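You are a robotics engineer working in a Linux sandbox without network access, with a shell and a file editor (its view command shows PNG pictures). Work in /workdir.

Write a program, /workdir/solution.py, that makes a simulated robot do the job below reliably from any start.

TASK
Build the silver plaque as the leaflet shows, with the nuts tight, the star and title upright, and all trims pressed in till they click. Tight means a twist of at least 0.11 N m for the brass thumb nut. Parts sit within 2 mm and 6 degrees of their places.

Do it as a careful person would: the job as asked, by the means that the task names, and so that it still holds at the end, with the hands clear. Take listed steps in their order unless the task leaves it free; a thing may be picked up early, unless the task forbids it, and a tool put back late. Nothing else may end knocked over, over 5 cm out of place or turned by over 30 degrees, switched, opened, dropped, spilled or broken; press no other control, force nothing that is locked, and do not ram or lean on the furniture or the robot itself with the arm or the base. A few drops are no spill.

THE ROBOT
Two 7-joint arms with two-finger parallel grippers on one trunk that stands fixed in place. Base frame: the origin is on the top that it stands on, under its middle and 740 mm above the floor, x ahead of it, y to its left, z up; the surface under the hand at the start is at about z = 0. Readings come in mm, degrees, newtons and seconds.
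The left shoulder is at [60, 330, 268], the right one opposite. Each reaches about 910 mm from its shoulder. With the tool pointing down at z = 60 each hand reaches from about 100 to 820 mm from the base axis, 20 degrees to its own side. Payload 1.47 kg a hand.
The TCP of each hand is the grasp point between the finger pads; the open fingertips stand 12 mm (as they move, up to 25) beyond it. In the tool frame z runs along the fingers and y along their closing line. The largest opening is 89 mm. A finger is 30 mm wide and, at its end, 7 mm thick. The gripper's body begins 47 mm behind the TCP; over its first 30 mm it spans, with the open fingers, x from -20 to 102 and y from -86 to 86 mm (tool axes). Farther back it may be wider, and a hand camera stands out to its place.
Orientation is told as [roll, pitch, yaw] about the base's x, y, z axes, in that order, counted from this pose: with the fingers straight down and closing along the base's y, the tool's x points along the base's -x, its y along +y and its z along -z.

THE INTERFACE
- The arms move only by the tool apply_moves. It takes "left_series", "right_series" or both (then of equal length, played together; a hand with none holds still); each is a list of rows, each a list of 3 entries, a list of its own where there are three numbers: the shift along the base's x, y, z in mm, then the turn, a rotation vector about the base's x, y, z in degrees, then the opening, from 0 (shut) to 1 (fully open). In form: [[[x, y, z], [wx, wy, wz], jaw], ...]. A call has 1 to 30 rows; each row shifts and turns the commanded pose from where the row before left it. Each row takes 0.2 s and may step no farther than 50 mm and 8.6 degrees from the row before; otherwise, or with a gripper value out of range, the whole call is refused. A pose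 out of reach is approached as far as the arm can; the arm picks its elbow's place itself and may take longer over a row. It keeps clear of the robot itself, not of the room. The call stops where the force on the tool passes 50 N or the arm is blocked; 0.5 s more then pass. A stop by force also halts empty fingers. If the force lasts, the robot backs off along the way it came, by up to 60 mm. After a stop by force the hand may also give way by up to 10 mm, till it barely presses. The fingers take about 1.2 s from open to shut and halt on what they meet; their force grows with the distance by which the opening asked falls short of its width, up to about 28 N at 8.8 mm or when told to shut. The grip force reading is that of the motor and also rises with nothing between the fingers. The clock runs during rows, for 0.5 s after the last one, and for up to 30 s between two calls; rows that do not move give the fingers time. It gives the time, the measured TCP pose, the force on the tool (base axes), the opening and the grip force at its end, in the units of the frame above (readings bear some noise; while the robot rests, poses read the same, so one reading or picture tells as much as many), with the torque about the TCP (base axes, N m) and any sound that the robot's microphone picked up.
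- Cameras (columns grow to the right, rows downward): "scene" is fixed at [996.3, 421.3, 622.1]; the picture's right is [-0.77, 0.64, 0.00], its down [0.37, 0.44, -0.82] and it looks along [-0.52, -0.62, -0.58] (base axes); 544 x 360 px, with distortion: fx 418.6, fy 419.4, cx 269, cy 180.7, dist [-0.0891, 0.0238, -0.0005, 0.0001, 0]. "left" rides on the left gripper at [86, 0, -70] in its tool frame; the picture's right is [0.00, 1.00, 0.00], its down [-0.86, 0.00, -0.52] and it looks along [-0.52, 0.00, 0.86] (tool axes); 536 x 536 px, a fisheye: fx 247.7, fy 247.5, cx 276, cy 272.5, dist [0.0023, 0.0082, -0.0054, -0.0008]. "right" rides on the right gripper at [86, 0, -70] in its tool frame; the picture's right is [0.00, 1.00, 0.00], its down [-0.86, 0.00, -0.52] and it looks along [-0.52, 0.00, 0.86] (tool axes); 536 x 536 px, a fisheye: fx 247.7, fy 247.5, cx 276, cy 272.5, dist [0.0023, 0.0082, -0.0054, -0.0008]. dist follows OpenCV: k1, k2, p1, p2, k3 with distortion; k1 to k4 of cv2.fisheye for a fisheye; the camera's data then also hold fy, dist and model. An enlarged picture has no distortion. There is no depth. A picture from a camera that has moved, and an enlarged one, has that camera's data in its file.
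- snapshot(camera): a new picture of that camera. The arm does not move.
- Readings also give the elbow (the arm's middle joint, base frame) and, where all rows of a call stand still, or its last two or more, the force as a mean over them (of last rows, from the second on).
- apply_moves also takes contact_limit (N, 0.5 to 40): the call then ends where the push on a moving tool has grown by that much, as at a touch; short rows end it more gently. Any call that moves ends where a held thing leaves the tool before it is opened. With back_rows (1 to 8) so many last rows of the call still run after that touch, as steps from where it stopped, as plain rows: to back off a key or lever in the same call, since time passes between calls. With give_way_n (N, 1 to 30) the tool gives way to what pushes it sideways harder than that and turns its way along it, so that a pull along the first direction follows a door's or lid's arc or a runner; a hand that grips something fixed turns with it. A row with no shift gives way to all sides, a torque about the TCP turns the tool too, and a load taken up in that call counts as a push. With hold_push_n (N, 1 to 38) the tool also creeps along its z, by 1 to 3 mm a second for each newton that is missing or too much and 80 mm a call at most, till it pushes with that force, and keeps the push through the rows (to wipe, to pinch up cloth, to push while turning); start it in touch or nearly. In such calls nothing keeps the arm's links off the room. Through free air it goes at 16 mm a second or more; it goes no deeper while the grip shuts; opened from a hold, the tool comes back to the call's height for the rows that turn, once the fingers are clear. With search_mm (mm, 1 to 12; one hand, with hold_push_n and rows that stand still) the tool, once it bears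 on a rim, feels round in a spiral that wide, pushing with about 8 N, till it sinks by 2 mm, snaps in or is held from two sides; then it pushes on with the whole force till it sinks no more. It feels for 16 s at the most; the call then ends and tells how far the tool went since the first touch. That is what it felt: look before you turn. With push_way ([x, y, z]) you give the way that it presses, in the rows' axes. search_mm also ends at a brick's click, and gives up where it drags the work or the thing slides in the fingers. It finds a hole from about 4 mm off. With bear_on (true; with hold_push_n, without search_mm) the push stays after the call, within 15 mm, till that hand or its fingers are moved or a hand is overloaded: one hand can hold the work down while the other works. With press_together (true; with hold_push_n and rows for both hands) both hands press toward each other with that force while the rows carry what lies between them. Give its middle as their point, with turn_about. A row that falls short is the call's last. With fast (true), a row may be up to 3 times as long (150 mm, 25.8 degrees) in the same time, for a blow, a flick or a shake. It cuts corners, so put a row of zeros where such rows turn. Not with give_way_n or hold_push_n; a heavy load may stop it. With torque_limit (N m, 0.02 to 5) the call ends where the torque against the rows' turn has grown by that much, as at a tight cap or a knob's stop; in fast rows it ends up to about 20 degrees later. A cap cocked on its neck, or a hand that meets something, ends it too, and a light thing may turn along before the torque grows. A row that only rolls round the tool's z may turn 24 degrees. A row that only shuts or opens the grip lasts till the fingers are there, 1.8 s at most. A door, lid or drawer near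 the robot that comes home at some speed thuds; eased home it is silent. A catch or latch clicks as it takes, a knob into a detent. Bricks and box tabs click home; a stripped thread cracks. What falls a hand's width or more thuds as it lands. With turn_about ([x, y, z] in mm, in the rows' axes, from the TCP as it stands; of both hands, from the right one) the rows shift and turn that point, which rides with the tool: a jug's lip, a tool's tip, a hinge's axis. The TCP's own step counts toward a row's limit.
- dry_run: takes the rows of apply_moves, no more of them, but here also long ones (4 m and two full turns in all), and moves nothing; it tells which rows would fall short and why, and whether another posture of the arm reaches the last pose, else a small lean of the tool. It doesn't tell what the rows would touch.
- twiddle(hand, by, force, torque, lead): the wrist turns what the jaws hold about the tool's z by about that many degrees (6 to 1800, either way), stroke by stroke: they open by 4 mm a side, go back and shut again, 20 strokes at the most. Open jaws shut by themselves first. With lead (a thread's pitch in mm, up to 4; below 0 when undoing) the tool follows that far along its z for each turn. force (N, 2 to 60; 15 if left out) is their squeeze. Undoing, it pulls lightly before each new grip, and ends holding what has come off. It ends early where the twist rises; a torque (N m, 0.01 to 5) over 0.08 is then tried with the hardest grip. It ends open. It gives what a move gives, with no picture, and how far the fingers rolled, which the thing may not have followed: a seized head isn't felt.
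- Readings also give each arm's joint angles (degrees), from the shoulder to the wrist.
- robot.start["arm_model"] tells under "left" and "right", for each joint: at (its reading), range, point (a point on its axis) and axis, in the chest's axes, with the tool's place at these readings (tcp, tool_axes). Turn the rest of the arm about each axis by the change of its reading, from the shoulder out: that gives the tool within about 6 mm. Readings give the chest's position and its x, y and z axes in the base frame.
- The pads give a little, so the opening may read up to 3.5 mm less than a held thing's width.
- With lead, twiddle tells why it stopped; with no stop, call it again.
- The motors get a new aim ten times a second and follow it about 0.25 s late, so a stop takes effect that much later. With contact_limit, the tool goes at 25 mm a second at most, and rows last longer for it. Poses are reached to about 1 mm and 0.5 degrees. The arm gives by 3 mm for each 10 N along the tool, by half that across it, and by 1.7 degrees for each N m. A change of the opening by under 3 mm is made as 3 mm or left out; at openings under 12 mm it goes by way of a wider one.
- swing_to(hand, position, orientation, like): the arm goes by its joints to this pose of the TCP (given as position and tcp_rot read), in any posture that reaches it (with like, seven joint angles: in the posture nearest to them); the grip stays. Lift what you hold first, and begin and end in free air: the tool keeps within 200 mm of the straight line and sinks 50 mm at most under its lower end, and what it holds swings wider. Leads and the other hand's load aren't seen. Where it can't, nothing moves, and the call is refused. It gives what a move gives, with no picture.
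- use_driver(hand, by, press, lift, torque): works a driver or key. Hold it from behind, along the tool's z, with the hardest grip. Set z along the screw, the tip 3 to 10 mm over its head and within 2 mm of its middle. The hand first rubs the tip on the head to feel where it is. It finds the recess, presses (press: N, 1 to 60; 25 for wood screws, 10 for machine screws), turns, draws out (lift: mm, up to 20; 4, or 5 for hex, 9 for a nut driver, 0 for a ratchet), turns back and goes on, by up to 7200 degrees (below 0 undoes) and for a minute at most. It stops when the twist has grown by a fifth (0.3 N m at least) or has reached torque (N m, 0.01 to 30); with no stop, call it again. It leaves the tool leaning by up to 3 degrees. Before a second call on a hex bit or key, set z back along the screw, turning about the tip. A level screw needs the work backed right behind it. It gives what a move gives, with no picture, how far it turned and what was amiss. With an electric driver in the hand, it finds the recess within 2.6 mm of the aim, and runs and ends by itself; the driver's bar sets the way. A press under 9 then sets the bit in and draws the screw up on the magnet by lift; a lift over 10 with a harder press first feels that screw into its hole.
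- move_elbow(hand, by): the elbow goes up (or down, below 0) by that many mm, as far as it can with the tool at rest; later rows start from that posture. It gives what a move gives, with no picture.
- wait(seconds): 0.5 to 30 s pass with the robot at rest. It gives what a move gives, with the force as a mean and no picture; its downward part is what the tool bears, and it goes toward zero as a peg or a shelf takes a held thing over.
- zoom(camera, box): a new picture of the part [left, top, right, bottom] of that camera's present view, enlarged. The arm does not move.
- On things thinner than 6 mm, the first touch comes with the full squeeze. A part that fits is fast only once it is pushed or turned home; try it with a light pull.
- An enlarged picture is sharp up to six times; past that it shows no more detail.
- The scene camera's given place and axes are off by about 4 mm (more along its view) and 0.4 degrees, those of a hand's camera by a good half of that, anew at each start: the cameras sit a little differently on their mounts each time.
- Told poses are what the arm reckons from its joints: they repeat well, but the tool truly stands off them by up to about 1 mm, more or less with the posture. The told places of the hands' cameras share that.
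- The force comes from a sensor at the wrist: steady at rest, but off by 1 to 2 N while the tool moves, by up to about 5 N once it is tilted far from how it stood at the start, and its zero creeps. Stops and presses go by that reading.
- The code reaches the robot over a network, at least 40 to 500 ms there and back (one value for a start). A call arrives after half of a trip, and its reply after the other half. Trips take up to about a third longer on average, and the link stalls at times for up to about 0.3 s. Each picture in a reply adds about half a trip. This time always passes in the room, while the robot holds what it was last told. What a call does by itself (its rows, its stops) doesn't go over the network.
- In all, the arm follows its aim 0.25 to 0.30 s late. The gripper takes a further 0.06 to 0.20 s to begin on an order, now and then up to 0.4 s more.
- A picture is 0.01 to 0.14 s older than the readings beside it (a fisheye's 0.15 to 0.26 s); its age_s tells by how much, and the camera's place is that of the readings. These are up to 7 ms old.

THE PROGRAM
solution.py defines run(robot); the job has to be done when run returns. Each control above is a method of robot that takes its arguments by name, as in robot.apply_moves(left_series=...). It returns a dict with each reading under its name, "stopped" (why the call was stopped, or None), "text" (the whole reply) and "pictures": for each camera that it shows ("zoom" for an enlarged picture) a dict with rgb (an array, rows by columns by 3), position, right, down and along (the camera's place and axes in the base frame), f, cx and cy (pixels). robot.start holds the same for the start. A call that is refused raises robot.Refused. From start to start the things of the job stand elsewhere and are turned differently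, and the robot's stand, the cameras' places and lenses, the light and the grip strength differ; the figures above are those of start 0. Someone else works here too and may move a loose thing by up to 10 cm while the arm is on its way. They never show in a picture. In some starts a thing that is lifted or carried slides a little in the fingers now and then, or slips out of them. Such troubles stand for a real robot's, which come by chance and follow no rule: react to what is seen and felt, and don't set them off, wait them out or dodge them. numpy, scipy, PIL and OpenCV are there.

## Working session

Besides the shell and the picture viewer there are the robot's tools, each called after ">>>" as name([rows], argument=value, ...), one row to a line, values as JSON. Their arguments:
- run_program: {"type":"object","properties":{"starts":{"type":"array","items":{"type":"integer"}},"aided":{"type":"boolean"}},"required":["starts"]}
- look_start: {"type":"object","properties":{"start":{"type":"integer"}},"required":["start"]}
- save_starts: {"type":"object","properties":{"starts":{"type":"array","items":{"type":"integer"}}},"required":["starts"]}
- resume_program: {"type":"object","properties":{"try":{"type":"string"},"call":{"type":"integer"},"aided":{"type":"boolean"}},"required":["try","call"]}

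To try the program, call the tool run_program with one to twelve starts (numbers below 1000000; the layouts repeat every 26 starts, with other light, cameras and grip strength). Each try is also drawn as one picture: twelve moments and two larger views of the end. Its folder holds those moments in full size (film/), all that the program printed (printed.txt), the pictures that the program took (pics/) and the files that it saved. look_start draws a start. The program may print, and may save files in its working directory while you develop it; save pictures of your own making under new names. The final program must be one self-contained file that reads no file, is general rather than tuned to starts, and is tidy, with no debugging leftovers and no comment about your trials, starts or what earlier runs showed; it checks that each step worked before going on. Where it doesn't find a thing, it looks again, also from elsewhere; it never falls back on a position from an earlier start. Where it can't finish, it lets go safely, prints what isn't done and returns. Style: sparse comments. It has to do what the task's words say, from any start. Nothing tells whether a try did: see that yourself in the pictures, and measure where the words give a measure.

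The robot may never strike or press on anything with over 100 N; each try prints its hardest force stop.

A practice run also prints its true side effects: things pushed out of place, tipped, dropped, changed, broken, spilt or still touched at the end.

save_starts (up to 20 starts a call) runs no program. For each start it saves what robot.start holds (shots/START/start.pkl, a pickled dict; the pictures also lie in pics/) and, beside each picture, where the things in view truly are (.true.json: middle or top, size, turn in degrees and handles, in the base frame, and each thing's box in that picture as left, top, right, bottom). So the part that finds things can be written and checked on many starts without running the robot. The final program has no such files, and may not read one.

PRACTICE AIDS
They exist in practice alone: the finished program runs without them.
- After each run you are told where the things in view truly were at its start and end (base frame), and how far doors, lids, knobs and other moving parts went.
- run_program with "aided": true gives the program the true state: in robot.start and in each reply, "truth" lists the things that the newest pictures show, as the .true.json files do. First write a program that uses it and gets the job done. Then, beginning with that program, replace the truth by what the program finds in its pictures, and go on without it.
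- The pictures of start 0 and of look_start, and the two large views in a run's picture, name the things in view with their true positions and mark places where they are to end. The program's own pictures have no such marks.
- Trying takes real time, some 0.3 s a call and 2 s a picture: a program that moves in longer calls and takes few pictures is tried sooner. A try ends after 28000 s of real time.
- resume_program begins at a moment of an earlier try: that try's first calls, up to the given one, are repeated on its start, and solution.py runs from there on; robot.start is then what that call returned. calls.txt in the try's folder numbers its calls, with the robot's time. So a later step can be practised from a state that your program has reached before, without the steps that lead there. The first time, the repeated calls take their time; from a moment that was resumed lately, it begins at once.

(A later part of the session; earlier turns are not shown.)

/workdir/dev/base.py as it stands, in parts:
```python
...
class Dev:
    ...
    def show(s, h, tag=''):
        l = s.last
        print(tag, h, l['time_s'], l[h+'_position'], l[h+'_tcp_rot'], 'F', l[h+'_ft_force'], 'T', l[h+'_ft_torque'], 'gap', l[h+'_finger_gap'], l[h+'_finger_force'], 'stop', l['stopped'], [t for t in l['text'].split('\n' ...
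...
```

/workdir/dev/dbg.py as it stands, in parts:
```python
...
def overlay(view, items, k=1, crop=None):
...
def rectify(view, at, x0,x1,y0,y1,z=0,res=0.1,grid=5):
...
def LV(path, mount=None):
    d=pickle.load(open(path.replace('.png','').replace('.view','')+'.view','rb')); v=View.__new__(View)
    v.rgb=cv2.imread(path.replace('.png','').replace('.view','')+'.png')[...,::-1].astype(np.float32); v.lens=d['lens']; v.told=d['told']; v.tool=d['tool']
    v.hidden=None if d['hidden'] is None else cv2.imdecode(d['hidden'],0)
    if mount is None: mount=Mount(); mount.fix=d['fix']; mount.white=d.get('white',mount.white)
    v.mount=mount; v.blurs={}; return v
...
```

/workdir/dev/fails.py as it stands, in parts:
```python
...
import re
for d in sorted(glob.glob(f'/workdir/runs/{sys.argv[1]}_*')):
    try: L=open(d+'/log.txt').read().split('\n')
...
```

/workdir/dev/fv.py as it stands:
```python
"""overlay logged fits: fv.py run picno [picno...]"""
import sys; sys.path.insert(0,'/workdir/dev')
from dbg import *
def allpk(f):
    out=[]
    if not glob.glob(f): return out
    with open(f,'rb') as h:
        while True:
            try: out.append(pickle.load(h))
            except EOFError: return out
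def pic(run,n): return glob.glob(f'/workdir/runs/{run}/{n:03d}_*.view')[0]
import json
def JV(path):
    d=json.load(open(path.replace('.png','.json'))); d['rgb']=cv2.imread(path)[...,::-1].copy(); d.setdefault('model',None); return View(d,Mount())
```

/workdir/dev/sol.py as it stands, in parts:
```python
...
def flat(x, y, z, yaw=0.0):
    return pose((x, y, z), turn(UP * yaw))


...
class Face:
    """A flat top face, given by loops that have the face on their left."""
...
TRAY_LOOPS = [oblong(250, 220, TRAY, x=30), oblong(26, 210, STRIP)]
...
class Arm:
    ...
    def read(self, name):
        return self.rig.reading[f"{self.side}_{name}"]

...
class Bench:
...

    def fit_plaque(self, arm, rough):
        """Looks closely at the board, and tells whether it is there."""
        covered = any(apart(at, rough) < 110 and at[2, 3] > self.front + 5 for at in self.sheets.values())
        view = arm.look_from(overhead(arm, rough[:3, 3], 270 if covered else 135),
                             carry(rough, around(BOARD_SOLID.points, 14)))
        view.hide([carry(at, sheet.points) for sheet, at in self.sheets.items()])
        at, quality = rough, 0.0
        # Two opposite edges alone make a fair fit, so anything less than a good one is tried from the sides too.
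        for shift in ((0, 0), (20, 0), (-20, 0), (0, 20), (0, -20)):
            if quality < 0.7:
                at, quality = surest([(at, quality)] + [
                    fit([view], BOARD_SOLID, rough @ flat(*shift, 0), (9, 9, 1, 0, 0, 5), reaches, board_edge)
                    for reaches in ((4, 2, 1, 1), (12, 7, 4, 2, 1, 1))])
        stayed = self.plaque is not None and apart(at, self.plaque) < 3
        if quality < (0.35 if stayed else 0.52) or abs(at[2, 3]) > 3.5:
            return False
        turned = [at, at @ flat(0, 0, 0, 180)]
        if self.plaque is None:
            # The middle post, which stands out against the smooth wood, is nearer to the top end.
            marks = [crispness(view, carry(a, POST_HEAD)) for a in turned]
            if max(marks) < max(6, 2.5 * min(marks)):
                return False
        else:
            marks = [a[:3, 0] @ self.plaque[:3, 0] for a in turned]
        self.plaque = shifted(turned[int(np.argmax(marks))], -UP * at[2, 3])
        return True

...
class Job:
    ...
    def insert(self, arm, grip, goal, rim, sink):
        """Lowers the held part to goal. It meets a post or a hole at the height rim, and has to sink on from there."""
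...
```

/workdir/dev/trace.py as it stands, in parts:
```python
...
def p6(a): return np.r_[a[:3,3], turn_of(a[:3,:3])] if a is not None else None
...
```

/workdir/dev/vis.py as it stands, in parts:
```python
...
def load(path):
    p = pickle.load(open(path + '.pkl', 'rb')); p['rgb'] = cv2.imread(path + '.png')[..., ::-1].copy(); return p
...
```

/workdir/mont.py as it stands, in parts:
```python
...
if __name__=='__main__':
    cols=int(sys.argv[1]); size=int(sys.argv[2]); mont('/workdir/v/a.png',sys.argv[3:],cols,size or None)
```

>>> run_program(starts=[73,74,75,76,77,79,80,81,83,84,85,86])

```text
start 73: the program ran to its end; ended at 1484 s after 822 calls; force stops 0; side effects: none; picture: runs/036_start73/film.png
truly, at the start (base frame, mm): plaque back middle [472.0, 62.0, 31.0], turned 89.0 degrees; brown window card middle [417.0, -203.0, 17.0], turned 90.0 degrees; black window card middle [574.0, -318.0, 17.0], turned 90.0 degrees; blue window card middle [417.0, -89.0, 17.0], turned 90.0 degrees; red window card middle [575.0, -204.0, 17.0], turned 90.0 degrees; silver window card middle [416.0, -317.0, 17.0], turned 90.0 degrees; mirror tile middle [575.0, -90.0, 16.0], turned 90.0 degrees; black collar middle [577.0, 261.0, 10.0], turned -135.0 degrees; black collar middle [481.0, 247.0, 10.0], turned 26.0 degrees; black collar middle [497.0, 388.0, 10.0], turned -96.0 degrees; black collar middle [413.0, 305.0, 10.0], turned -173.0 degrees; brass thumb nut middle [440.0, 141.0, 8.0], turned -77.0 degrees; brass thumb nut middle [515.0, 258.0, 14.0], turned 90.0 degrees; brass thumb nut middle [438.0, 404.0, 11.0], turned 98.0 degrees; brass thumb nut middle [396.0, 377.0, 14.0], turned -154.0 degrees; blue gem stud middle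 [546.0, 197.0, 14.0], turned 108.0 degrees
truly, at the end (base frame, mm): plaque back middle [473.0, 61.0, 31.0], turned 89.0 degrees; brown window card middle [473.0, 61.0, 23.0], turned 89.0 degrees; black window card middle [473.0, 61.0, 28.0], turned 90.0 degrees; blue window card middle [472.0, 61.0, 33.0], turned 89.0 degrees; red window card middle [472.0, 61.0, 38.0], turned 89.0 degrees; silver window card middle [473.0, 61.0, 43.0], turned 89.0 degrees; mirror tile middle [454.0, 62.0, 22.0], turned 90.0 degrees; black collar middle [416.0, 97.0, 50.0], turned 165.0 degrees; black collar middle [529.0, 26.0, 50.0], turned -66.0 degrees; black collar middle [416.0, 27.0, 50.0], turned -167.0 degrees; black collar middle [530.0, 95.0, 50.0], turned 113.0 degrees; brass thumb nut middle [529.0, 26.0, 62.0], turned 38.0 degrees; brass thumb nut middle [416.0, 97.0, 62.0], turned 136.0 degrees; brass thumb nut middle [530.0, 96.0, 62.0], turned 151.0 degrees; brass thumb nut middle [415.0, 27.0, 62.0], turned -114.0 degrees; blue gem stud middle [496.0, 39.0, 49.0], turned 17.0 degrees
silver card: the silver card has slipped out
nut: the nut has slipped out
The plaque is built.

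start 74: the program ran to its end; ended at 1527 s after 826 calls; force stops 0; side effects: none; picture: runs/036_start74/film.png
truly, at the start (base frame, mm): plaque back middle [425.0, -34.0, 31.0], turned 83.0 degrees; brown window card middle [391.0, -305.0, 17.0], turned 90.0 degrees; black window card middle [549.0, -419.0, 17.0], turned 90.0 degrees; blue window card middle [391.0, -191.0, 17.0], turned 90.0 degrees; red window card middle [549.0, -305.0, 17.0], turned 90.0 degrees; silver window card middle [391.0, -419.0, 17.0], turned 90.0 degrees; mirror tile middle [549.0, -191.0, 16.0], turned 90.0 degrees; black collar middle [582.0, 48.0, 4.0], turned -141.0 degrees; black collar middle [428.0, 114.0, 10.0], turned 96.0 degrees; black collar middle [386.0, 276.0, 10.0], turned -95.0 degrees; black collar middle [361.0, 237.0, 10.0], turned -92.0 degrees; brass thumb nut middle [548.0, 120.0, 14.0], turned -60.0 degrees; brass thumb nut middle [512.0, 106.0, 14.0], turned 27.0 degrees; brass thumb nut middle [343.0, 121.0, 8.0], turned -92.0 degrees; brass thumb nut middle [416.0, 215.0, 14.0], turned 95.0 degrees; blue gem stud middle [526.0, 67.0, 8.0], turned -152.0 degrees
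truly, at the end (base frame, mm): plaque back middle [421.0, -33.0, 31.0], turned 83.0 degrees; black window card middle [422.0, -34.0, 28.0], turned 83.0 degrees; blue window card middle [421.0, -34.0, 33.0], turned 83.0 degrees; red window card middle [421.0, -34.0, 38.0], turned 83.0 degrees; silver window card middle [422.0, -33.0, 43.0], turned 83.0 degrees; mirror tile middle [402.0, -31.0, 22.0], turned 83.0 degrees; black collar middle [482.0, -6.0, 50.0], turned -172.0 degrees; black collar middle [473.0, -75.0, 50.0], turned 5.0 degrees; black collar middle [369.0, 8.0, 50.0], turned -159.0 degrees; black collar middle [360.0, -61.0, 50.0], turned -136.0 degrees; brass thumb nut middle [369.0, 8.0, 62.0], turned -13.0 degrees; brass thumb nut middle [482.0, -6.0, 62.0], turned 51.0 degrees; brass thumb nut middle [360.0, -61.0, 62.0], turned -1.0 degrees; brass thumb nut middle [473.0, -75.0, 62.0], turned 110.0 degrees; blue gem stud middle [448.0, -14.0, 49.0], turned -150.0 degrees; red gem stud middle [445.0, -36.0, 49.0], turned 120.0 degrees
silver card: the silver card has slipped out
The plaque is built.

start 75: the program ran to its end; ended at 1789 s after 793 calls; force stops 0; side effects: none; picture: runs/036_start75/film.png
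truly, at the start (base frame, mm): plaque back middle [462.0, 16.0, 31.0], turned 92.0 degrees; brown window card middle [391.0, -255.0, 17.0], turned 90.0 degrees; black window card middle [549.0, -369.0, 17.0], turned 90.0 degrees; blue window card middle [391.0, -141.0, 17.0], turned 90.0 degrees; red window card middle [549.0, -255.0, 17.0], turned 90.0 degrees; silver window card middle [391.0, -369.0, 17.0], turned 90.0 degrees; mirror tile middle [549.0, -141.0, 16.0], turned 90.0 degrees; black collar middle [513.0, 156.0, 10.0], turned 15.0 degrees; black collar middle [545.0, 156.0, 10.0], turned 83.0 degrees; black collar middle [505.0, 389.0, 4.0], turned 41.0 degrees; black collar middle [510.0, 331.0, 10.0], turned -104.0 degrees; brass thumb nut middle [492.0, 110.0, 8.0], turned 132.0 degrees; brass thumb nut middle [414.0, 111.0, 9.0], turned -174.0 degrees; brass thumb nut middle [536.0, 240.0, 14.0], turned -42.0 degrees; brass thumb nut middle [489.0, 288.0, 14.0], turned 2.0 degrees; blue gem stud middle [358.0, 160.0, 14.0], turned 93.0 degrees
truly, at the end (base frame, mm): plaque back middle [460.0, 16.0, 31.0], turned 92.0 degrees; brown window card middle [461.0, 17.0, 23.0], turned 92.0 degrees; black window card middle [460.0, 16.0, 28.0], turned 92.0 degrees; blue window card middle [461.0, 16.0, 33.0], turned 92.0 degrees; red window card middle [461.0, 16.0, 38.0], turned 92.0 degrees; silver window card middle [461.0, 16.0, 43.0], turned 92.0 degrees; mirror tile middle [442.0, 15.0, 22.0], turned 92.0 degrees; black collar middle [518.0, -17.0, 50.0], turned -31.0 degrees; black collar middle [516.0, 53.0, 50.0], turned 24.0 degrees; black collar middle [405.0, -21.0, 50.0], turned -35.0 degrees; black collar middle [403.0, 49.0,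 50.0], turned -162.0 degrees; brass thumb nut middle [519.0, -17.0, 62.0], turned -119.0 degrees; brass thumb nut middle [405.0, -21.0, 62.0], turned -98.0 degrees; brass thumb nut middle [402.0, 49.0, 62.0], turned 8.0 degrees; brass thumb nut middle [516.0, 53.0, 62.0], turned 51.0 degrees; blue gem stud middle [484.0, 39.0, 49.0], turned 113.0 degrees
The plaque is built.

start 76: the program ran to its end; ended at 1740 s after 771 calls; force stops 0; side effects: none; picture: runs/036_start76/film.png
truly, at the start (base frame, mm): plaque back middle [397.0, -70.0, 31.0], turned 99.0 degrees; brown window card middle [391.0, -355.0, 17.0], turned 90.0 degrees; black window card middle [549.0, -469.0, 17.0], turned 90.0 degrees; blue window card middle [391.0, -241.0, 17.0], turned 90.0 degrees; red window card middle [549.0, -355.0, 17.0], turned 90.0 degrees; silver window card middle [391.0, -469.0, 17.0], turned 90.0 degrees; mirror tile middle [549.0, -241.0, 16.0], turned 90.0 degrees; black collar middle [523.0, 15.0, 4.0], turned -134.0 degrees; black collar middle [500.0, 59.0, 10.0], turned 0.0 degrees; black collar middle [617.0, 223.0, 4.0], turned -116.0 degrees; black collar middle [531.0, 145.0, 10.0], turned -178.0 degrees; brass thumb nut middle [375.0, 71.0, 14.0], turned -26.0 degrees; brass thumb nut middle [534.0, 78.0, 14.0], turned 67.0 degrees; brass thumb nut middle [594.0, 93.0, 14.0], turned 156.0 degrees; brass thumb nut middle [479.0, 137.0, 14.0], turned 117.0 degrees; blue gem stud middle [424.0, 29.0, 14.0], turned 20.0 degrees
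truly, at the end (base frame, mm): plaque back middle [395.0, -72.0, 31.0], turned 98.0 degrees; brown window card middle [395.0, -72.0, 23.0], turned 98.0 degrees; black window card middle [395.0, -71.0, 28.0], turned 98.0 degrees; blue window card middle [394.0, -72.0, 33.0], turned 98.0 degrees; red window card middle [395.0, -72.0, 38.0], turned 98.0 degrees; silver window card middle [395.0, -72.0, 43.0], turned 98.0 degrees; mirror tile middle [377.0, -75.0, 22.0], turned 99.0 degrees; black collar middle [456.0, -98.0, 50.0], turned -132.0 degrees; black collar middle [333.0, -45.0, 50.0], turned -28.0 degrees; black collar middle [446.0, -29.0, 50.0], turned 155.0 degrees; black collar middle [343.0, -115.0, 50.0], turned 136.0 degrees; brass thumb nut middle [333.0, -45.0, 62.0], turned 36.0 degrees; brass thumb nut middle [446.0, -29.0, 62.0], turned 144.0 degrees; brass thumb nut middle [343.0, -114.0, 62.0], turned -152.0 degrees; brass thumb nut middle [456.0, -98.0, 62.0], turned 127.0 degrees; blue gem stud middle [415.0, -47.0, 49.0], turned -2.0 degrees
nut: the nut is no longer where it was
The plaque is built.

start 77: the program ran to its end; ended at 1549 s after 811 calls; force stops 0; side effects: none; picture: runs/036_start77/film.png
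truly, at the start (base frame, mm): plaque back middle [458.0, 61.0, 31.0], turned 96.0 degrees; brown window card middle [391.0, -205.0, 17.0], turned 90.0 degrees; black window card middle [549.0, -319.0, 17.0], turned 90.0 degrees; blue window card middle [391.0, -91.0, 17.0], turned 90.0 degrees; red window card middle [549.0, -205.0, 17.0], turned 90.0 degrees; silver window card middle [391.0, -319.0, 17.0], turned 90.0 degrees; mirror tile middle [549.0, -91.0, 16.0], turned 90.0 degrees; black collar middle [578.0, 133.0, 4.0], turned -174.0 degrees; black collar middle [562.0, 206.0, 10.0], turned 124.0 degrees; black collar middle [410.0, 367.0, 10.0], turned 5.0 degrees; black collar middle [351.0, 268.0, 8.0], turned -143.0 degrees; brass thumb nut middle [494.0, 241.0, 14.0], turned 75.0 degrees; brass thumb nut middle [471.0, 162.0, 8.0], turned -138.0 degrees; brass thumb nut middle [503.0, 365.0, 14.0], turned 126.0 degrees; brass thumb nut middle [378.0, 318.0, 14.0], turned -119.0 degrees; blue gem stud middle [413.0, 196.0, 14.0], turned 95.0 degrees
truly, at the end (base frame, mm): plaque back middle [457.0, 62.0, 31.0], turned 95.0 degrees; brown window card middle [457.0, 62.0, 23.0], turned 95.0 degrees; black window card middle [457.0, 62.0, 28.0], turned 95.0 degrees; blue window card middle [457.0, 62.0, 33.0], turned 95.0 degrees; red window card middle [457.0, 62.0, 38.0], turned 95.0 degrees; silver window card middle [457.0, 63.0, 43.0], turned 95.0 degrees; mirror tile middle [438.0, 60.0, 22.0], turned 95.0 degrees; black collar middle [403.0, 22.0, 50.0], turned 157.0 degrees; black collar middle [517.0, 33.0, 50.0], turned 74.0 degrees; black collar middle [510.0, 102.0, 50.0], turned -68.0 degrees; black collar middle [397.0, 92.0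, 50.0], turned -113.0 degrees; brass thumb nut middle [510.0, 102.0, 62.0], turned 136.0 degrees; brass thumb nut middle [517.0, 33.0, 62.0], turned -27.0 degrees; brass thumb nut middle [397.0, 92.0, 62.0], turned 165.0 degrees; brass thumb nut middle [403.0, 22.0, 62.0], turned -63.0 degrees; blue gem stud middle [479.0, 87.0, 49.0], turned 99.0 degrees
The plaque is built.

start 79: the program ran to its end; ended at 1493 s after 749 calls; force stops 0; side effects: none; picture: runs/036_start79/film.png
truly, at the start (base frame, mm): plaque back middle [414.0, -49.0, 31.0], turned -86.0 degrees; brown window card middle [391.0, -305.0, 17.0], turned 90.0 degrees; black window card middle [549.0, -419.0, 17.0], turned 90.0 degrees; blue window card middle [391.0, -191.0, 17.0], turned 90.0 degrees; red window card middle [549.0, -305.0, 17.0], turned 90.0 degrees; silver window card middle [391.0, -419.0, 17.0], turned 90.0 degrees; mirror tile middle [549.0, -191.0, 16.0], turned 90.0 degrees; black collar middle [358.0, 98.0, 10.0], turned 156.0 degrees; black collar middle [503.0, 160.0, 10.0], turned 46.0 degrees; black collar middle [381.0, 210.0, 10.0], turned 111.0 degrees; black collar middle [394.0, 347.0, 4.0], turned -154.0 degrees; brass thumb nut middle [497.0, 118.0, 14.0], turned -128.0 degrees; brass thumb nut middle [559.0, 81.0, 14.0], turned -90.0 degrees; brass thumb nut middle [616.0, 204.0, 8.0], turned -178.0 degrees; brass thumb nut middle [496.0, 197.0, 14.0], turned -37.0 degrees; blue gem stud middle [482.0, 67.0, 8.0], turned -127.0 degrees
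truly, at the end (base frame, mm): plaque back middle [411.0, -48.0, 31.0], turned -86.0 degrees; black window card middle [412.0, -48.0, 28.0], turned -86.0 degrees; blue window card middle [412.0, -48.0, 33.0], turned -86.0 degrees; red window card middle [412.0, -48.0, 38.0], turned -86.0 degrees; silver window card middle [412.0, -49.0, 43.0], turned -86.0 degrees; mirror tile middle [431.0, -47.0, 22.0], turned 94.0 degrees; black collar middle [357.0, -87.0, 50.0], turned 120.0 degrees; black collar middle [470.0, -79.0, 50.0], turned 3.0 degrees; black collar middle [466.0, -10.0, 50.0], turned 66.0 degrees; black collar middle [352.0, -18.0, 50.0], turned 132.0 degrees; brass thumb nut middle [471.0, -79.0, 62.0], turned -70.0 degrees; brass thumb nut middle [357.0, -87.0, 62.0], turned -43.0 degrees; brass thumb nut middle [352.0, -17.0, 62.0], turned -165.0 degrees; brass thumb nut middle [466.0, -9.0, 62.0], turned 30.0 degrees; blue gem stud middle [389.0, -72.0, 49.0], turned -75.0 degrees; red gem stud middle [388.0, -50.0, 49.0], turned -55.0 degrees
The plaque is built.

start 80: the program ran to its end; ended at 2545 s after 1147 calls; force stops 0; side effects: none; picture: runs/036_start80/film.png
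truly, at the start (base frame, mm): plaque back middle [399.0, -43.0, 31.0], turned 83.0 degrees; brown window card middle [391.0, -305.0, 17.0], turned 90.0 degrees; black window card middle [549.0, -419.0, 17.0], turned 90.0 degrees; blue window card middle [391.0, -191.0, 17.0], turned 90.0 degrees; red window card middle [549.0, -305.0, 17.0], turned 90.0 degrees; silver window card middle [391.0, -419.0, 17.0], turned 90.0 degrees; mirror tile middle [549.0, -191.0, 16.0], turned 90.0 degrees; black collar middle [522.0, 111.0, 10.0], turned 1.0 degrees; black collar middle [561.0, 39.0, 4.0], turned -12.0 degrees; black collar middle [607.0, 72.0, 8.0], turned -146.0 degrees; black collar middle [532.0, 259.0, 10.0], turned -118.0 degrees; brass thumb nut middle [484.0, 158.0, 14.0], turned -108.0 degrees; brass thumb nut middle [434.0, 65.0, 8.0], turned 156.0 degrees; brass thumb nut middle [585.0, 170.0, 14.0], turned 152.0 degrees; brass thumb nut middle [344.0, 280.0, 8.0], turned -131.0 degrees; blue gem stud middle [491.0, 92.0, 14.0], turned 119.0 degrees
truly, at the end (base frame, mm): plaque back middle [399.0, -41.0, 31.0], turned 82.0 degrees; brown window card middle [399.0, -41.0, 23.0], turned 82.0 degrees; black window card middle [399.0, -42.0, 28.0], turned 82.0 degrees; blue window card middle [399.0, -41.0, 33.0], turned 82.0 degrees; red window card middle [399.0, -41.0, 38.0], turned 82.0 degrees; silver window card middle [399.0, -41.0, 43.0], turned 83.0 degrees; mirror tile middle [380.0, -38.0, 22.0], turned 83.0 degrees; black collar middle [451.0, -83.0, 50.0], turned -39.0 degrees; black collar middle [460.0, -14.0, 50.0], turned -45.0 degrees; black collar middle [338.0, -68.0, 50.0], turned 159.0 degrees; black collar middle [348.0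, 1.0, 50.0], turned -180.0 degrees; brass thumb nut middle [347.0, 1.0, 62.0], turned -97.0 degrees; brass thumb nut middle [460.0, -14.0, 62.0], turned -95.0 degrees; brass thumb nut middle [338.0, -68.0, 62.0], turned -154.0 degrees; brass thumb nut middle [451.0, -83.0, 62.0], turned -117.0 degrees; blue gem stud middle [426.0, -23.0, 49.0], turned -93.0 degrees
nut: the fingers met something over the nut
nut: the fingers met something over the nut
nut: the fingers met something over the nut
nut: the fingers met something over the nut
nut: the fingers met something over the nut
nut: the fingers met something over the nut
nut: the fingers met something over the nut
nut: the fingers met something over the nut
nut: the fingers met something over the nut
nut: the fingers met something over the nut
The plaque is built.

start 81: the program ran to its end; ended at 1381 s after 749 calls; force stops 0; side effects: none; picture: runs/036_start81/film.png
truly, at the start (base frame, mm): plaque back middle [451.0, -31.0, 31.0], turned 87.0 degrees; brown window card middle [391.0, -305.0, 17.0], turned 90.0 degrees; black window card middle [549.0, -419.0, 17.0], turned 90.0 degrees; blue window card middle [391.0, -191.0, 17.0], turned 90.0 degrees; red window card middle [549.0, -305.0, 17.0], turned 90.0 degrees; silver window card middle [391.0, -419.0, 17.0], turned 90.0 degrees; mirror tile middle [549.0, -191.0, 16.0], turned 90.0 degrees; black collar middle [579.0, 54.0, 4.0], turned -135.0 degrees; black collar middle [389.0, 129.0, 10.0], turned 163.0 degrees; black collar middle [605.0, 301.0, 7.0], turned 3.0 degrees; black collar middle [496.0, 227.0, 10.0], turned -36.0 degrees; brass thumb nut middle [563.0, 126.0, 14.0], turned 60.0 degrees; brass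 thumb nut middle [396.0, 88.0, 14.0], turned -161.0 degrees; brass thumb nut middle [342.0, 97.0, 8.0], turned 146.0 degrees; brass thumb nut middle [538.0, 237.0, 14.0], turned -127.0 degrees; blue gem stud middle [478.0, 102.0, 14.0], turned 102.0 degrees
truly, at the end (base frame, mm): plaque back middle [450.0, -34.0, 31.0], turned 85.0 degrees; black window card middle [450.0, -34.0, 28.0], turned 85.0 degrees; blue window card middle [449.0, -34.0, 33.0], turned 85.0 degrees; red window card middle [450.0, -34.0, 38.0], turned 85.0 degrees; silver window card middle [450.0, -34.0, 43.0], turned 85.0 degrees; mirror tile middle [431.0, -31.0, 22.0], turned 85.0 degrees; black collar middle [503.0, -73.0, 50.0], turned -140.0 degrees; black collar middle [396.0, 6.0, 50.0], turned 127.0 degrees; black collar middle [390.0, -63.0, 50.0], turned -96.0 degrees; black collar middle [509.0, -4.0, 50.0], turned -81.0 degrees; brass thumb nut middle [396.0, 6.0, 62.0], turned 124.0 degrees; brass thumb nut middle [390.0, -64.0, 62.0], turned -93.0 degrees; brass thumb nut middle [503.0, -74.0, 62.0], turned 159.0 degrees; brass thumb nut middle [509.0, -4.0, 62.0], turned -77.0 degrees; blue gem stud middle [475.0, -14.0, 49.0], turned -154.0 degrees; red gem stud middle [474.0, -36.0, 49.0], turned -157.0 degrees
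The plaque is built.

start 83: the program ran to its end; ended at 1545 s after 822 calls; force stops 0; side effects: none; picture: runs/036_start83/film.png
truly, at the start (base frame, mm): plaque back middle [405.0, -42.0, 31.0], turned 92.0 degrees; brown window card middle [391.0, -305.0, 17.0], turned 90.0 degrees; black window card middle [549.0, -419.0, 17.0], turned 90.0 degrees; blue window card middle [391.0, -191.0, 17.0], turned 90.0 degrees; red window card middle [549.0, -305.0, 17.0], turned 90.0 degrees; silver window card middle [391.0, -419.0, 17.0], turned 90.0 degrees; mirror tile middle [549.0, -191.0, 16.0], turned 90.0 degrees; black collar middle [391.0, 67.0, 4.0], turned 77.0 degrees; black collar middle [427.0, 69.0, 7.0], turned -132.0 degrees; black collar middle [345.0, 276.0, 7.0], turned -97.0 degrees; black collar middle [575.0, 286.0, 10.0], turned -166.0 degrees; brass thumb nut middle [569.0, 107.0, 14.0], turned 20.0 degrees; brass thumb nut middle [540.0, 54.0, 8.0], turned -160.0 degrees; brass thumb nut middle [345.0, 111.0, 11.0], turned -133.0 degrees; brass thumb nut middle [619.0, 210.0, 9.0], turned 79.0 degrees; blue gem stud middle [381.0, 116.0, 14.0], turned -178.0 degrees
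truly, at the end (base frame, mm): plaque back middle [408.0, -41.0, 31.0], turned 91.0 degrees; brown window card middle [408.0, -42.0, 23.0], turned 91.0 degrees; black window card middle [407.0, -41.0, 28.0], turned 91.0 degrees; blue window card middle [407.0, -41.0, 33.0], turned 91.0 degrees; red window card middle [408.0, -42.0, 38.0], turned 91.0 degrees; silver window card middle [408.0, -42.0, 43.0], turned 91.0 degrees; mirror tile middle [388.0, -42.0, 22.0], turned 91.0 degrees; black collar middle [466.0, -75.0, 50.0], turned 7.0 degrees; black collar middle [464.0, -5.0, 50.0], turned 179.0 degrees; black collar middle [350.0, -8.0, 50.0], turned -78.0 degrees; black collar middle [352.0, -78.0, 50.0], turned 136.0 degrees; brass thumb nut middle [350.0, -8.0, 62.0], turned 70.0 degrees; brass thumb nut middle [466.0, -75.0, 62.0], turned -56.0 degrees; brass thumb nut middle [352.0, -78.0, 62.0], turned -8.0 degrees; brass thumb nut middle [464.0, -5.0, 62.0], turned 32.0 degrees; blue gem stud middle [432.0, -63.0, 49.0], turned 105.0 degrees
The plaque is built.

start 84: the program ran to its end; ended at 1750 s after 947 calls; force stops 0; side effects: none; picture: runs/036_start84/film.png
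truly, at the start (base frame, mm): plaque back middle [412.0, -52.0, 31.0], turned 87.0 degrees; brown window card middle [391.0, -305.0, 17.0], turned 90.0 degrees; black window card middle [549.0, -419.0, 17.0], turned 90.0 degrees; blue window card middle [391.0, -191.0, 17.0], turned 90.0 degrees; red window card middle [549.0, -305.0, 17.0], turned 90.0 degrees; silver window card middle [391.0, -419.0, 17.0], turned 90.0 degrees; mirror tile middle [549.0, -191.0, 16.0], turned 90.0 degrees; black collar middle [579.0, 33.0, 4.0], turned 33.0 degrees; black collar middle [464.0, 68.0, 7.0], turned -176.0 degrees; black collar middle [522.0, 303.0, 4.0], turned -153.0 degrees; black collar middle [394.0, 272.0, 10.0], turned 150.0 degrees; brass thumb nut middle [400.0, 123.0, 14.0], turned 137.0 degrees; brass thumb nut middle [483.0, 125.0, 14.0], turned -57.0 degrees; brass thumb nut middle [597.0, 159.0, 14.0], turned 106.0 degrees; brass thumb nut middle [596.0, 275.0, 14.0], turned 34.0 degrees; blue gem stud middle [373.0, 77.0, 14.0], turned -71.0 degrees
truly, at the end (base frame, mm): plaque back middle [414.0, -50.0, 31.0], turned 89.0 degrees; brown window card middle [414.0, -50.0, 23.0], turned 89.0 degrees; black window card middle [413.0, -50.0, 28.0], turned 89.0 degrees; blue window card middle [413.0, -50.0, 33.0], turned 89.0 degrees; red window card middle [414.0, -50.0, 38.0], turned 89.0 degrees; silver window card middle [413.0, -51.0, 43.0], turned 89.0 degrees; mirror tile middle [395.0, -50.0, 22.0], turned 89.0 degrees; black collar middle [358.0, -15.0, 50.0], turned 4.0 degrees; black collar middle [471.0, -16.0, 50.0], turned 158.0 degrees; black collar middle [470.0, -86.0, 50.0], turned 141.0 degrees; black collar middle [357.0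, -85.0, 50.0], turned 90.0 degrees; brass thumb nut middle [470.0, -86.0, 62.0], turned 142.0 degrees; brass thumb nut middle [471.0, -16.0, 62.0], turned -40.0 degrees; brass thumb nut middle [357.0, -14.0, 62.0], turned 169.0 degrees; brass thumb nut middle [356.0, -84.0, 62.0], turned 80.0 degrees; blue gem stud middle [437.0, -73.0, 49.0], turned -150.0 degrees
brown card: the brown card has slipped out
blue card: the blue card has slipped out
silver card: the silver card has slipped out
nut: the nut has slipped out
The plaque is built.

start 85: the program ran to its end; ended at 1531 s after 798 calls; force stops 0; side effects: none; picture: runs/036_start85/film.png
truly, at the start (base frame, mm): plaque back middle [428.0, -33.0, 31.0], turned 87.0 degrees; brown window card middle [391.0, -305.0, 17.0], turned 90.0 degrees; black window card middle [549.0, -419.0, 17.0], turned 90.0 degrees; blue window card middle [391.0, -191.0, 17.0], turned 90.0 degrees; red window card middle [549.0, -305.0, 17.0], turned 90.0 degrees; silver window card middle [391.0, -419.0, 17.0], turned 90.0 degrees; mirror tile middle [549.0, -191.0, 16.0], turned 90.0 degrees; black collar middle [583.0, 106.0, 10.0], turned 91.0 degrees; black collar middle [583.0, 33.0, 4.0], turned -146.0 degrees; black collar middle [610.0, 197.0, 10.0], turned 111.0 degrees; black collar middle [414.0, 253.0, 10.0], turned 101.0 degrees; brass thumb nut middle [539.0, 130.0, 14.0], turned -17.0 degrees; brass thumb nut middle [536.0, 68.0, 11.0], turned 175.0 degrees; brass thumb nut middle [616.0, 147.0, 14.0], turned 171.0 degrees; brass thumb nut middle [615.0, 276.0, 14.0], turned 44.0 degrees; blue gem stud middle [371.0, 59.0, 8.0], turned 5.0 degrees
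truly, at the end (base frame, mm): plaque back middle [428.0, -30.0, 31.0], turned 87.0 degrees; brown window card middle [428.0, -30.0, 23.0], turned 87.0 degrees; black window card middle [428.0, -30.0, 28.0], turned 87.0 degrees; blue window card middle [427.0, -31.0, 33.0], turned 87.0 degrees; red window card middle [427.0, -31.0, 38.0], turned 87.0 degrees; silver window card middle [428.0, -30.0, 43.0], turned 87.0 degrees; mirror tile middle [408.0, -29.0, 22.0], turned 87.0 degrees; black collar middle [369.0, -62.0, 50.0], turned 46.0 degrees; black collar middle [373.0, 7.0, 50.0], turned -173.0 degrees; black collar middle [486.0, 1.0, 50.0], turned 66.0 degrees; black collar middle [483.0, -68.0, 50.0], turned 84.0 degrees; brass thumb nut middle [486.0, 2.0, 62.0], turned 54.0 degrees; brass thumb nut middle [483.0, -68.0, 62.0], turned -145.0 degrees; brass thumb nut middle [373.0, 8.0, 62.0], turned -128.0 degrees; brass thumb nut middle [369.0, -62.0, 62.0], turned 84.0 degrees; blue gem stud middle [453.0, -10.0, 49.0], turned 20.0 degrees
The plaque is built.

start 86: the program ran to its end; ended at 1448 s after 723 calls; force stops 0; side effects: none; picture: runs/036_start86/film.png
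truly, at the start (base frame, mm): plaque back middle [436.0, -34.0, 31.0], turned 85.0 degrees; brown window card middle [391.0, -305.0, 17.0], turned 90.0 degrees; black window card middle [549.0, -419.0, 17.0], turned 90.0 degrees; blue window card middle [391.0, -191.0, 17.0], turned 90.0 degrees; red window card middle [549.0, -305.0, 17.0], turned 90.0 degrees; silver window card middle [391.0, -419.0, 17.0], turned 90.0 degrees; mirror tile middle [549.0, -191.0, 16.0], turned 90.0 degrees; black collar middle [499.0, 96.0, 10.0], turned -18.0 degrees; black collar middle [365.0, 96.0, 10.0], turned -59.0 degrees; black collar middle [372.0, 293.0, 10.0], turned -123.0 degrees; black collar middle [615.0, 275.0, 4.0], turned 167.0 degrees; brass thumb nut middle [553.0, 63.0, 8.0], turned 91.0 degrees; brass thumb nut middle [406.0, 146.0, 14.0], turned 48.0 degrees; brass thumb nut middle [602.0, 62.0, 9.0], turned -173.0 degrees; brass thumb nut middle [343.0, 162.0, 8.0], turned 44.0 degrees; blue gem stud middle [562.0, 110.0, 14.0], turned -64.0 degrees
truly, at the end (base frame, mm): plaque back middle [435.0, -31.0, 31.0], turned 87.0 degrees; black window card middle [435.0, -31.0, 28.0], turned 87.0 degrees; blue window card middle [435.0, -32.0, 33.0], turned 87.0 degrees; red window card middle [435.0, -31.0, 38.0], turned 87.0 degrees; silver window card middle [435.0, -31.0, 43.0], turned 87.0 degrees; mirror tile middle [416.0, -31.0, 22.0], turned 87.0 degrees; black collar middle [493.0, 0.0, 50.0], turned -45.0 degrees; black collar middle [380.0, 6.0, 50.0], turned -86.0 degrees; black collar middle [376.0, -63.0, 50.0], turned 179.0 degrees; black collar middle [490.0, -69.0, 50.0], turned 80.0 degrees; brass thumb nut middle [490.0, -69.0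, 62.0], turned -158.0 degrees; brass thumb nut middle [376.0, -63.0, 62.0], turned 114.0 degrees; brass thumb nut middle [380.0, 7.0, 62.0], turned -66.0 degrees; brass thumb nut middle [493.0, 1.0, 62.0], turned 70.0 degrees; blue gem stud middle [460.0, -10.0, 49.0], turned -67.0 degrees; red gem stud middle [459.0, -32.0, 49.0], turned 158.0 degrees
The plaque is built.
```

```bash
cd /workdir; cat > dev/ends.py <<'E'
"""ends.py runprefix: rectified last views of the plaque"""
import sys; sys.path.insert(0,'/workdir/dev')
from fv import *
ims=[]
for d in sorted(glob.glob(f'/workdir/runs/{sys.argv[1]}_*'),key=lambda d:int(d.split('start')[1])):
    f=sorted(glob.glob(d+'/*.view'))[-1]; v=LV(f)
    at=[x for x in allpk(d+'/fits.pkl') if 'fit_plaque' in x[1]][-1][3]
    st=pickle.load(open(sorted(glob.glob(d+'/state*.pkl'))[-1],'rb'))['plaque']
    im=rectify(v,st@flat(0,0,0,-90),-65,65,-80,80,52,0.42,0); cv2.putText(im,d.split('start')[1],(5,25),0,0.8,(0,0,255),2); ims.append(im)
ims+=[ims[0]*0]*(-len(ims)%6)
cv2.imwrite('/workdir/v/a.png',np.vstack([np.hstack(ims[k:k+6]) for k in range(0,len(ims),6)]))
E
python3 dev/ends.py 036; awk '/^==== step/{on=($4=="nut")} on' runs/036_start80/log.txt | grep -E 'TAKE|LOCATE|TROUBLE|====|feel<close_on|fit confirm' | cut -c1-175 | head -70
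```

```text
==== step 14 nut after call 475 real 1278
   fit confirm<pick<fetch [584.28 169.85   6.  ] tilt 0 yaw 0.0 d [-0.15  0.07  0.    0.    0.    0.  ] q 0.79
   TAKE nut [584.44 169.77  34.  ] yaw 135 held [ 0.  0. 28.] open 26.8 score 12.4
#480 968s l feel<close_on<take 8 [584.4, 169.4, 34.1] [0.0, 0.4, 135.4] F [-0.5, -0.3, -0.1] Tz 0.01 gap 27.4 0.1 q [38, 33, -23, 110, 19, 41, -40] 
==== step 15 nut after call 524 real 1833
   fit confirm<pick<fetch [483.25 157.77   6.  ] tilt 0 yaw 0.0 d [-0.4  -0.36  0.    0.    0.    0.  ] q 0.80
   TAKE nut [483.65 158.13  34.  ] yaw -180 held [ 0.  0. 28.] open 26.8 score 11.4
#528 1120s l feel<close_on<take 8 [483.6, 157.9, 34.5] [0.2, 0.0, 179.8] F [-0.4, 0.1, 0.0] Tz 0.02 gap 26.6 0.1 q [36, 18, -14, 131, 8, 32, 16] 
==== step 16 nut after call 573 real 2364
   fit confirm<pick<fetch [343.47 279.52   0.  ] tilt 0 yaw 0.0 d [-1.49 -1.02  0.    0.    0.    0.  ] q 0.74
   TAKE nut [339.96 280.54  28.  ] yaw -180 held [ 5.  0. 28.] open 26.8 score 8.9
#583 1283s l feel<close_on<take 8 [340.1, 280.0, 30.5] [0.2, 0.1, -179.9] F [-0.9, 0.6, 1.3] Tz -0.01 gap 26.6 0.0 q [28, -9, -20, 167, -8, 22, 15] ['stopped in row 8 (left ha
!!!! TROUBLE the fingers met something over the nut ['put_nut', 'start_nut', 'fetch', 'pick', '_take2', 'take', 'close_on']
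   fit confirm<pick<fetch [433.58  65.64   0.  ] tilt 0 yaw 0.0 d [-0.11  0.59  0.    0.    0.    0.  ] q 0.77
   TAKE nut [433.68  60.04  28.  ] yaw 90 held [-5.  0. 28.] open 26.8 score 8.7
#605 1335s l feel<close_on<take 8 [434.3, 60.8, 30.7] [0.0, 0.0, 89.8] F [-0.9, 0.3, 0.9] Tz -0.01 gap 27.4 0.4 q [63, 20, -26, 130, 17, 32, -66] ['stopped in row 8 (left hand
!!!! TROUBLE the fingers met something over the nut ['put_nut', 'start_nut', 'fetch', 'pick', '_take2', 'take', 'close_on']
   LOCATE nut [344.89 280.56   1.57] tilt 0 yaw 0.0 q 0.84 from [344.96 280.54   8.  ]
   LOCATE nut [344.98 280.5    1.57] tilt 0 yaw 0.0 q 0.84 from [344.96 280.54   8.  ]
   TAKE nut [339.98 280.5   28.  ] yaw -180 held [ 5.  0. 28.] open 26.8 score 8.7
#634 1401s l feel<close_on<take 8 [340.0, 280.0, 30.9] [0.0, -0.2, 180.0] F [-0.7, 0.1, 0.2] Tz 0.01 gap 26.6 0.0 q [61, -14, -58, 165, -28, 25, 30] ['stopped in row 8 (left h
!!!! TROUBLE the fingers met something over the nut ['put_nut', 'start_nut', 'fetch', 'pick', '_take2', 'take', 'close_on']
   LOCATE nut [433.63  65.1    0.9 ] tilt 0 yaw 0.0 q 0.81 from [433.68  65.04   8.  ]
   LOCATE nut [433.46  65.31   0.52] tilt 0 yaw 0.0 q 0.81 from [433.68  65.04   8.  ]
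   TAKE nut [433.46  60.31  28.  ] yaw 90 held [-5.  0. 28.] open 22.8 score 8.5
#667 1476s l feel<close_on<take 8 [432.9, 60.5, 30.8] [-0.1, 0.0, 90.1] F [-0.9, 0.4, 0.6] Tz 0.0 gap 22.7 0.0 q [57, 19, -20, 131, 12, 32, -63] ['stopped in row 8 (left hand)
!!!! TROUBLE the fingers met something over the nut ['put_nut', 'start_nut', 'fetch', 'pick', '_take2', 'take', 'close_on']
   LOCATE nut [344.91 280.38   1.94] tilt 0 yaw 0.0 q 0.80 from [344.98 280.5    8.  ]
   LOCATE nut [344.93 280.28   1.52] tilt 0 yaw 0.0 q 0.81 from [344.98 280.5    8.  ]
   TAKE nut [339.93 280.28  28.  ] yaw -180 held [ 5.  0. 28.] open 26.8 score 8.6
#696 1543s l feel<close_on<take 8 [340.2, 280.6, 31.0] [0.0, -0.1, 179.9] F [-0.5, 0.6, 0.7] Tz 0.01 gap 26.6 0.1 q [54, -12, -50, 166, -23, 24, 26] ['stopped in row 8 (left h
!!!! TROUBLE the fingers met something over the nut ['put_nut', 'start_nut', 'fetch', 'pick', '_take2', 'take', 'close_on']
   LOCATE nut [433.66  65.27   0.74] tilt 0 yaw 0.0 q 0.81 from [433.46  65.31   8.  ]
   LOCATE nut [433.66  65.17   0.68] tilt 0 yaw 0.0 q 0.82 from [433.46  65.31   8.  ]
   TAKE nut [433.66  60.17  28.  ] yaw 90 held [-5.  0. 28.] open 22.8 score 8.5
#727 1613s l feel<close_on<take 8 [433.5, 59.4, 28.1] [0.1, 0.2, 90.0] F [-0.3, -0.1, 0.3] Tz 0.0 gap 22.7 0.0 q [56, 20, -20, 130, 13, 32, -64] 
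==== step 17 nut after call 770 real 3187
   LOCATE nut [344.49 279.98   1.14] tilt 0 yaw 0.0 q 0.79 from [344.93 280.28   8.  ]
   LOCATE nut [344.58 279.99   1.25] tilt 0 yaw 0.0 q 0.81 from [344.93 280.28   8.  ]
   TAKE nut [339.58 279.99  28.  ] yaw -180 held [ 5.  0. 28.] open 26.8 score 9.3
#785 1783s l feel<close_on<take 8 [339.6, 279.8, 30.4] [-0.1, 0.0, -180.0] F [-0.6, 0.0, 0.1] Tz 0.01 gap 26.6 0.1 q [38, -10, -31, 166, -14, 23, 20] ['stopped in row 8 (left 
!!!! TROUBLE the fingers met something over the nut ['put_nut', 'start_nut', 'fetch', 'pick', '_take2', 'take', 'close_on']
   LOCATE nut [344.98 280.55   1.65] tilt 0 yaw 0.0 q 0.84 from [344.58 279.99   8.  ]
   LOCATE nut [344.99 280.43   1.45] tilt 0 yaw 0.0 q 0.83 from [344.58 279.99   8.  ]
   TAKE nut [339.99 280.43  28.  ] yaw -180 held [ 5.  0. 28.] open 26.8 score 8.7
#814 1849s l feel<close_on<take 8 [340.5, 280.1, 30.8] [0.0, 0.0, 179.9] F [-1.0, 0.2, 0.6] Tz 0.0 gap 26.6 0.0 q [58, -13, -55, 166, -27, 25, 29] ['stopped in row 8 (left han
!!!! TROUBLE the fingers met something over the nut ['put_nut', 'start_nut', 'fetch', 'pick', '_take2', 'take', 'close_on']
   LOCATE nut [344.95 280.38   1.84] tilt 0 yaw 0.0 q 0.79 from [344.99 280.43   8.  ]
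   LOCATE nut [344.86 280.32   1.57] tilt 0 yaw 0.0 q 0.81 from [344.99 280.43   8.  ]
   TAKE nut [339.86 280.32  28.  ] yaw -180 held [ 5.  0. 28.] open 26.8 score 8.9
#848 1922s l feel<close_on<take 8 [340.2, 280.3, 30.8] [0.0, 0.0, -179.9] F [-1.1, 0.3, 0.4] Tz 0.01 gap 26.6 0.0 q [55, -13, -52, 166, -24, 24, 27] ['stopped in row 8 (left h
!!!! TROUBLE the fingers met something over the nut ['put_nut', 'start_nut', 'fetch', 'pick', '_take2', 'take', 'close_on']
   LOCATE nut [344.88 280.61   1.58] tilt 0 yaw 0.0 q 0.79 from [344.86 280.32   8.  ]
   LOCATE nut [344.9  280.52   1.46] tilt 0 yaw 0.0 q 0.81 from [344.86 280.32   8.  ]
   TAKE nut [339.9  280.52  28.  ] yaw -180 held [ 5.  0. 28.] open 26.8 score 9.0
#880 1992s l feel<close_on<take 8 [340.3, 280.5, 30.7] [-0.1, 0.0, -179.9] F [-1.2, -0.2, 0.7] Tz 0.0 gap 26.6 0.1 q [47, -11, -42, 166, -19, 23, 23] ['stopped in row 8 (left 
!!!! TROUBLE the fingers met something over the nut ['put_nut', 'start_nut', 'fetch', 'pick', '_take2', 'take', 'close_on']
   LOCATE nut [344.93 280.52   1.8 ] tilt 0 yaw 0.0 q 0.83 from [344.9  280.52   8.  ]
   LOCATE nut [344.9  280.45   1.65] tilt 0 yaw 0.0 q 0.83 from [344.9  280.52   8.  ]
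   TAKE nut [339.9  280.45  28.  ] yaw -180 held [ 5.  0. 28.] open 26.8 score 8.7
#910 2058s l feel<close_on<take 8 [340.1, 280.4, 30.7] [0.1, 0.1, 179.9] F [-1.2, 0.5, 1.1] Tz 0.0 gap 26.6 0.0 q [55, -13, -52, 166, -25, 24, 27] ['stopped in row 8 (left han
!!!! TROUBLE the fingers met something over the nut ['put_nut', 'start_nut', 'fetch', 'pick', '_take2', 'take', 'close_on']
   LOCATE nut [344.76 280.57   1.49] tilt 0 yaw 0.0 q 0.83 from [344.9  280.45   8.  ]
   LOCATE nut [344.77 280.43   1.37] tilt 0 yaw 0.0 q 0.82 from [344.9  280.45   8.  ]
   TAKE nut [339.77 280.43  28.  ] yaw -180 held [ 5.  0. 28.] open 26.8 score 9.0
#942 2128s l feel<close_on<take 8 [339.7, 280.6, 27.8] [0.1, -0.1, 179.9] F [-0.8, 0.1, 0.4] Tz 0.02 gap 26.6 0.1 q [46, -10, -40, 166, -17, 22, 21] 
```

View /workdir/v/a.png

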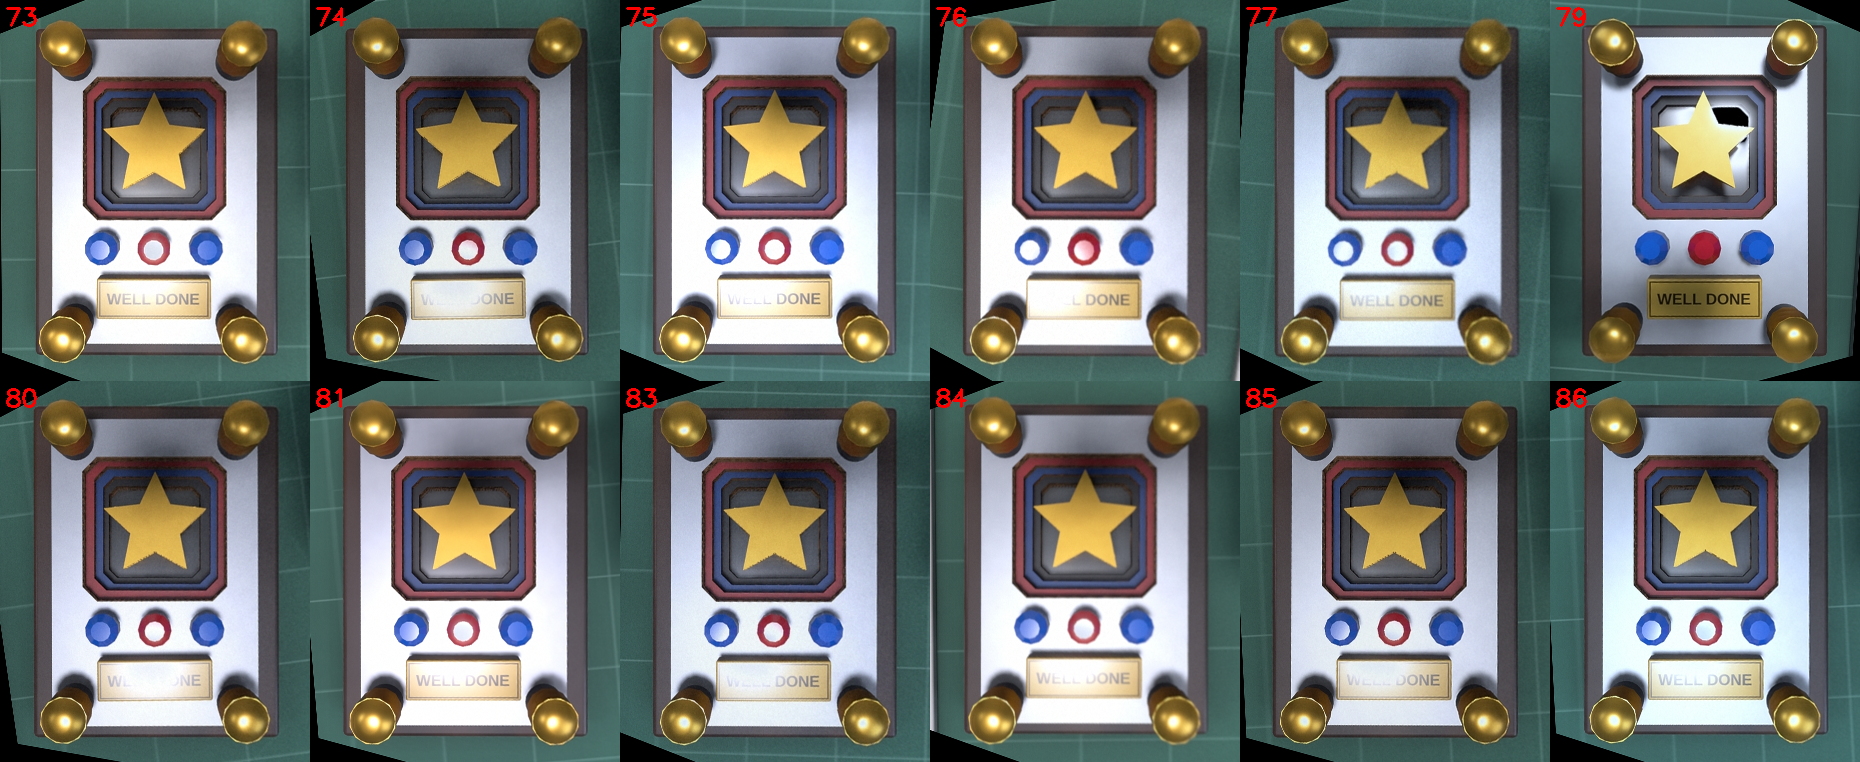

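```bash
cd /workdir && grep -E 'fit survey' runs/036_start80/log.txt | cut -c1-150 | head -4; python3 - <<'E'
import sys; sys.path.insert(0,'/workdir/dev')
from fv import *
import re
run='036_start80'; st=pickle.load(open(f'/workdir/runs/{run}/state16.pkl','rb')); tray=st['tray']; print(p6(tray))
log=open(f'/workdir/runs/{run}/log.txt').read().split('==== step 16')[1]
ns=[int(x) for x in re.findall(r'pic (\d+)_confirm',log)[:2]]+[int(x) for x in re.findall(r'pic (\d+)_look_from',log)[1:6]]
print(ns); F=Face(TRAY_LOOPS,1.0)
show([overlay(LV(pic(run,n)),[(F,tray)],1) for n in ns[:6]],3,520)
E
```

```text
   fit survey<refresh<find_parts [450.84 186.07   0.  ] tilt 0 yaw -0.2 d [ 2.84  1.17  0.    0.    0.   -0.23] q 0.48
   fit survey<refresh<fetch [450.67 186.01   0.  ] tilt 0 yaw -0.1 d [-0.16 -0.06  0.    0.    0.    0.09] q 0.60
   fit survey<refresh<fetch [450.84 185.94   0.  ] tilt 0 yaw -0.1 d [ 0.17 -0.07  0.    0.    0.    0.03] q 0.52
   fit survey<refresh<fetch [450.85 186.06   0.  ] tilt 0 yaw -0.1 d [ 0.01  0.12  0.    0.    0.   -0.04] q 0.51
[450.84 186.07   0.     0.     0.    -0.23]
[142, 148, 144, 145, 146, 147, 149]
```

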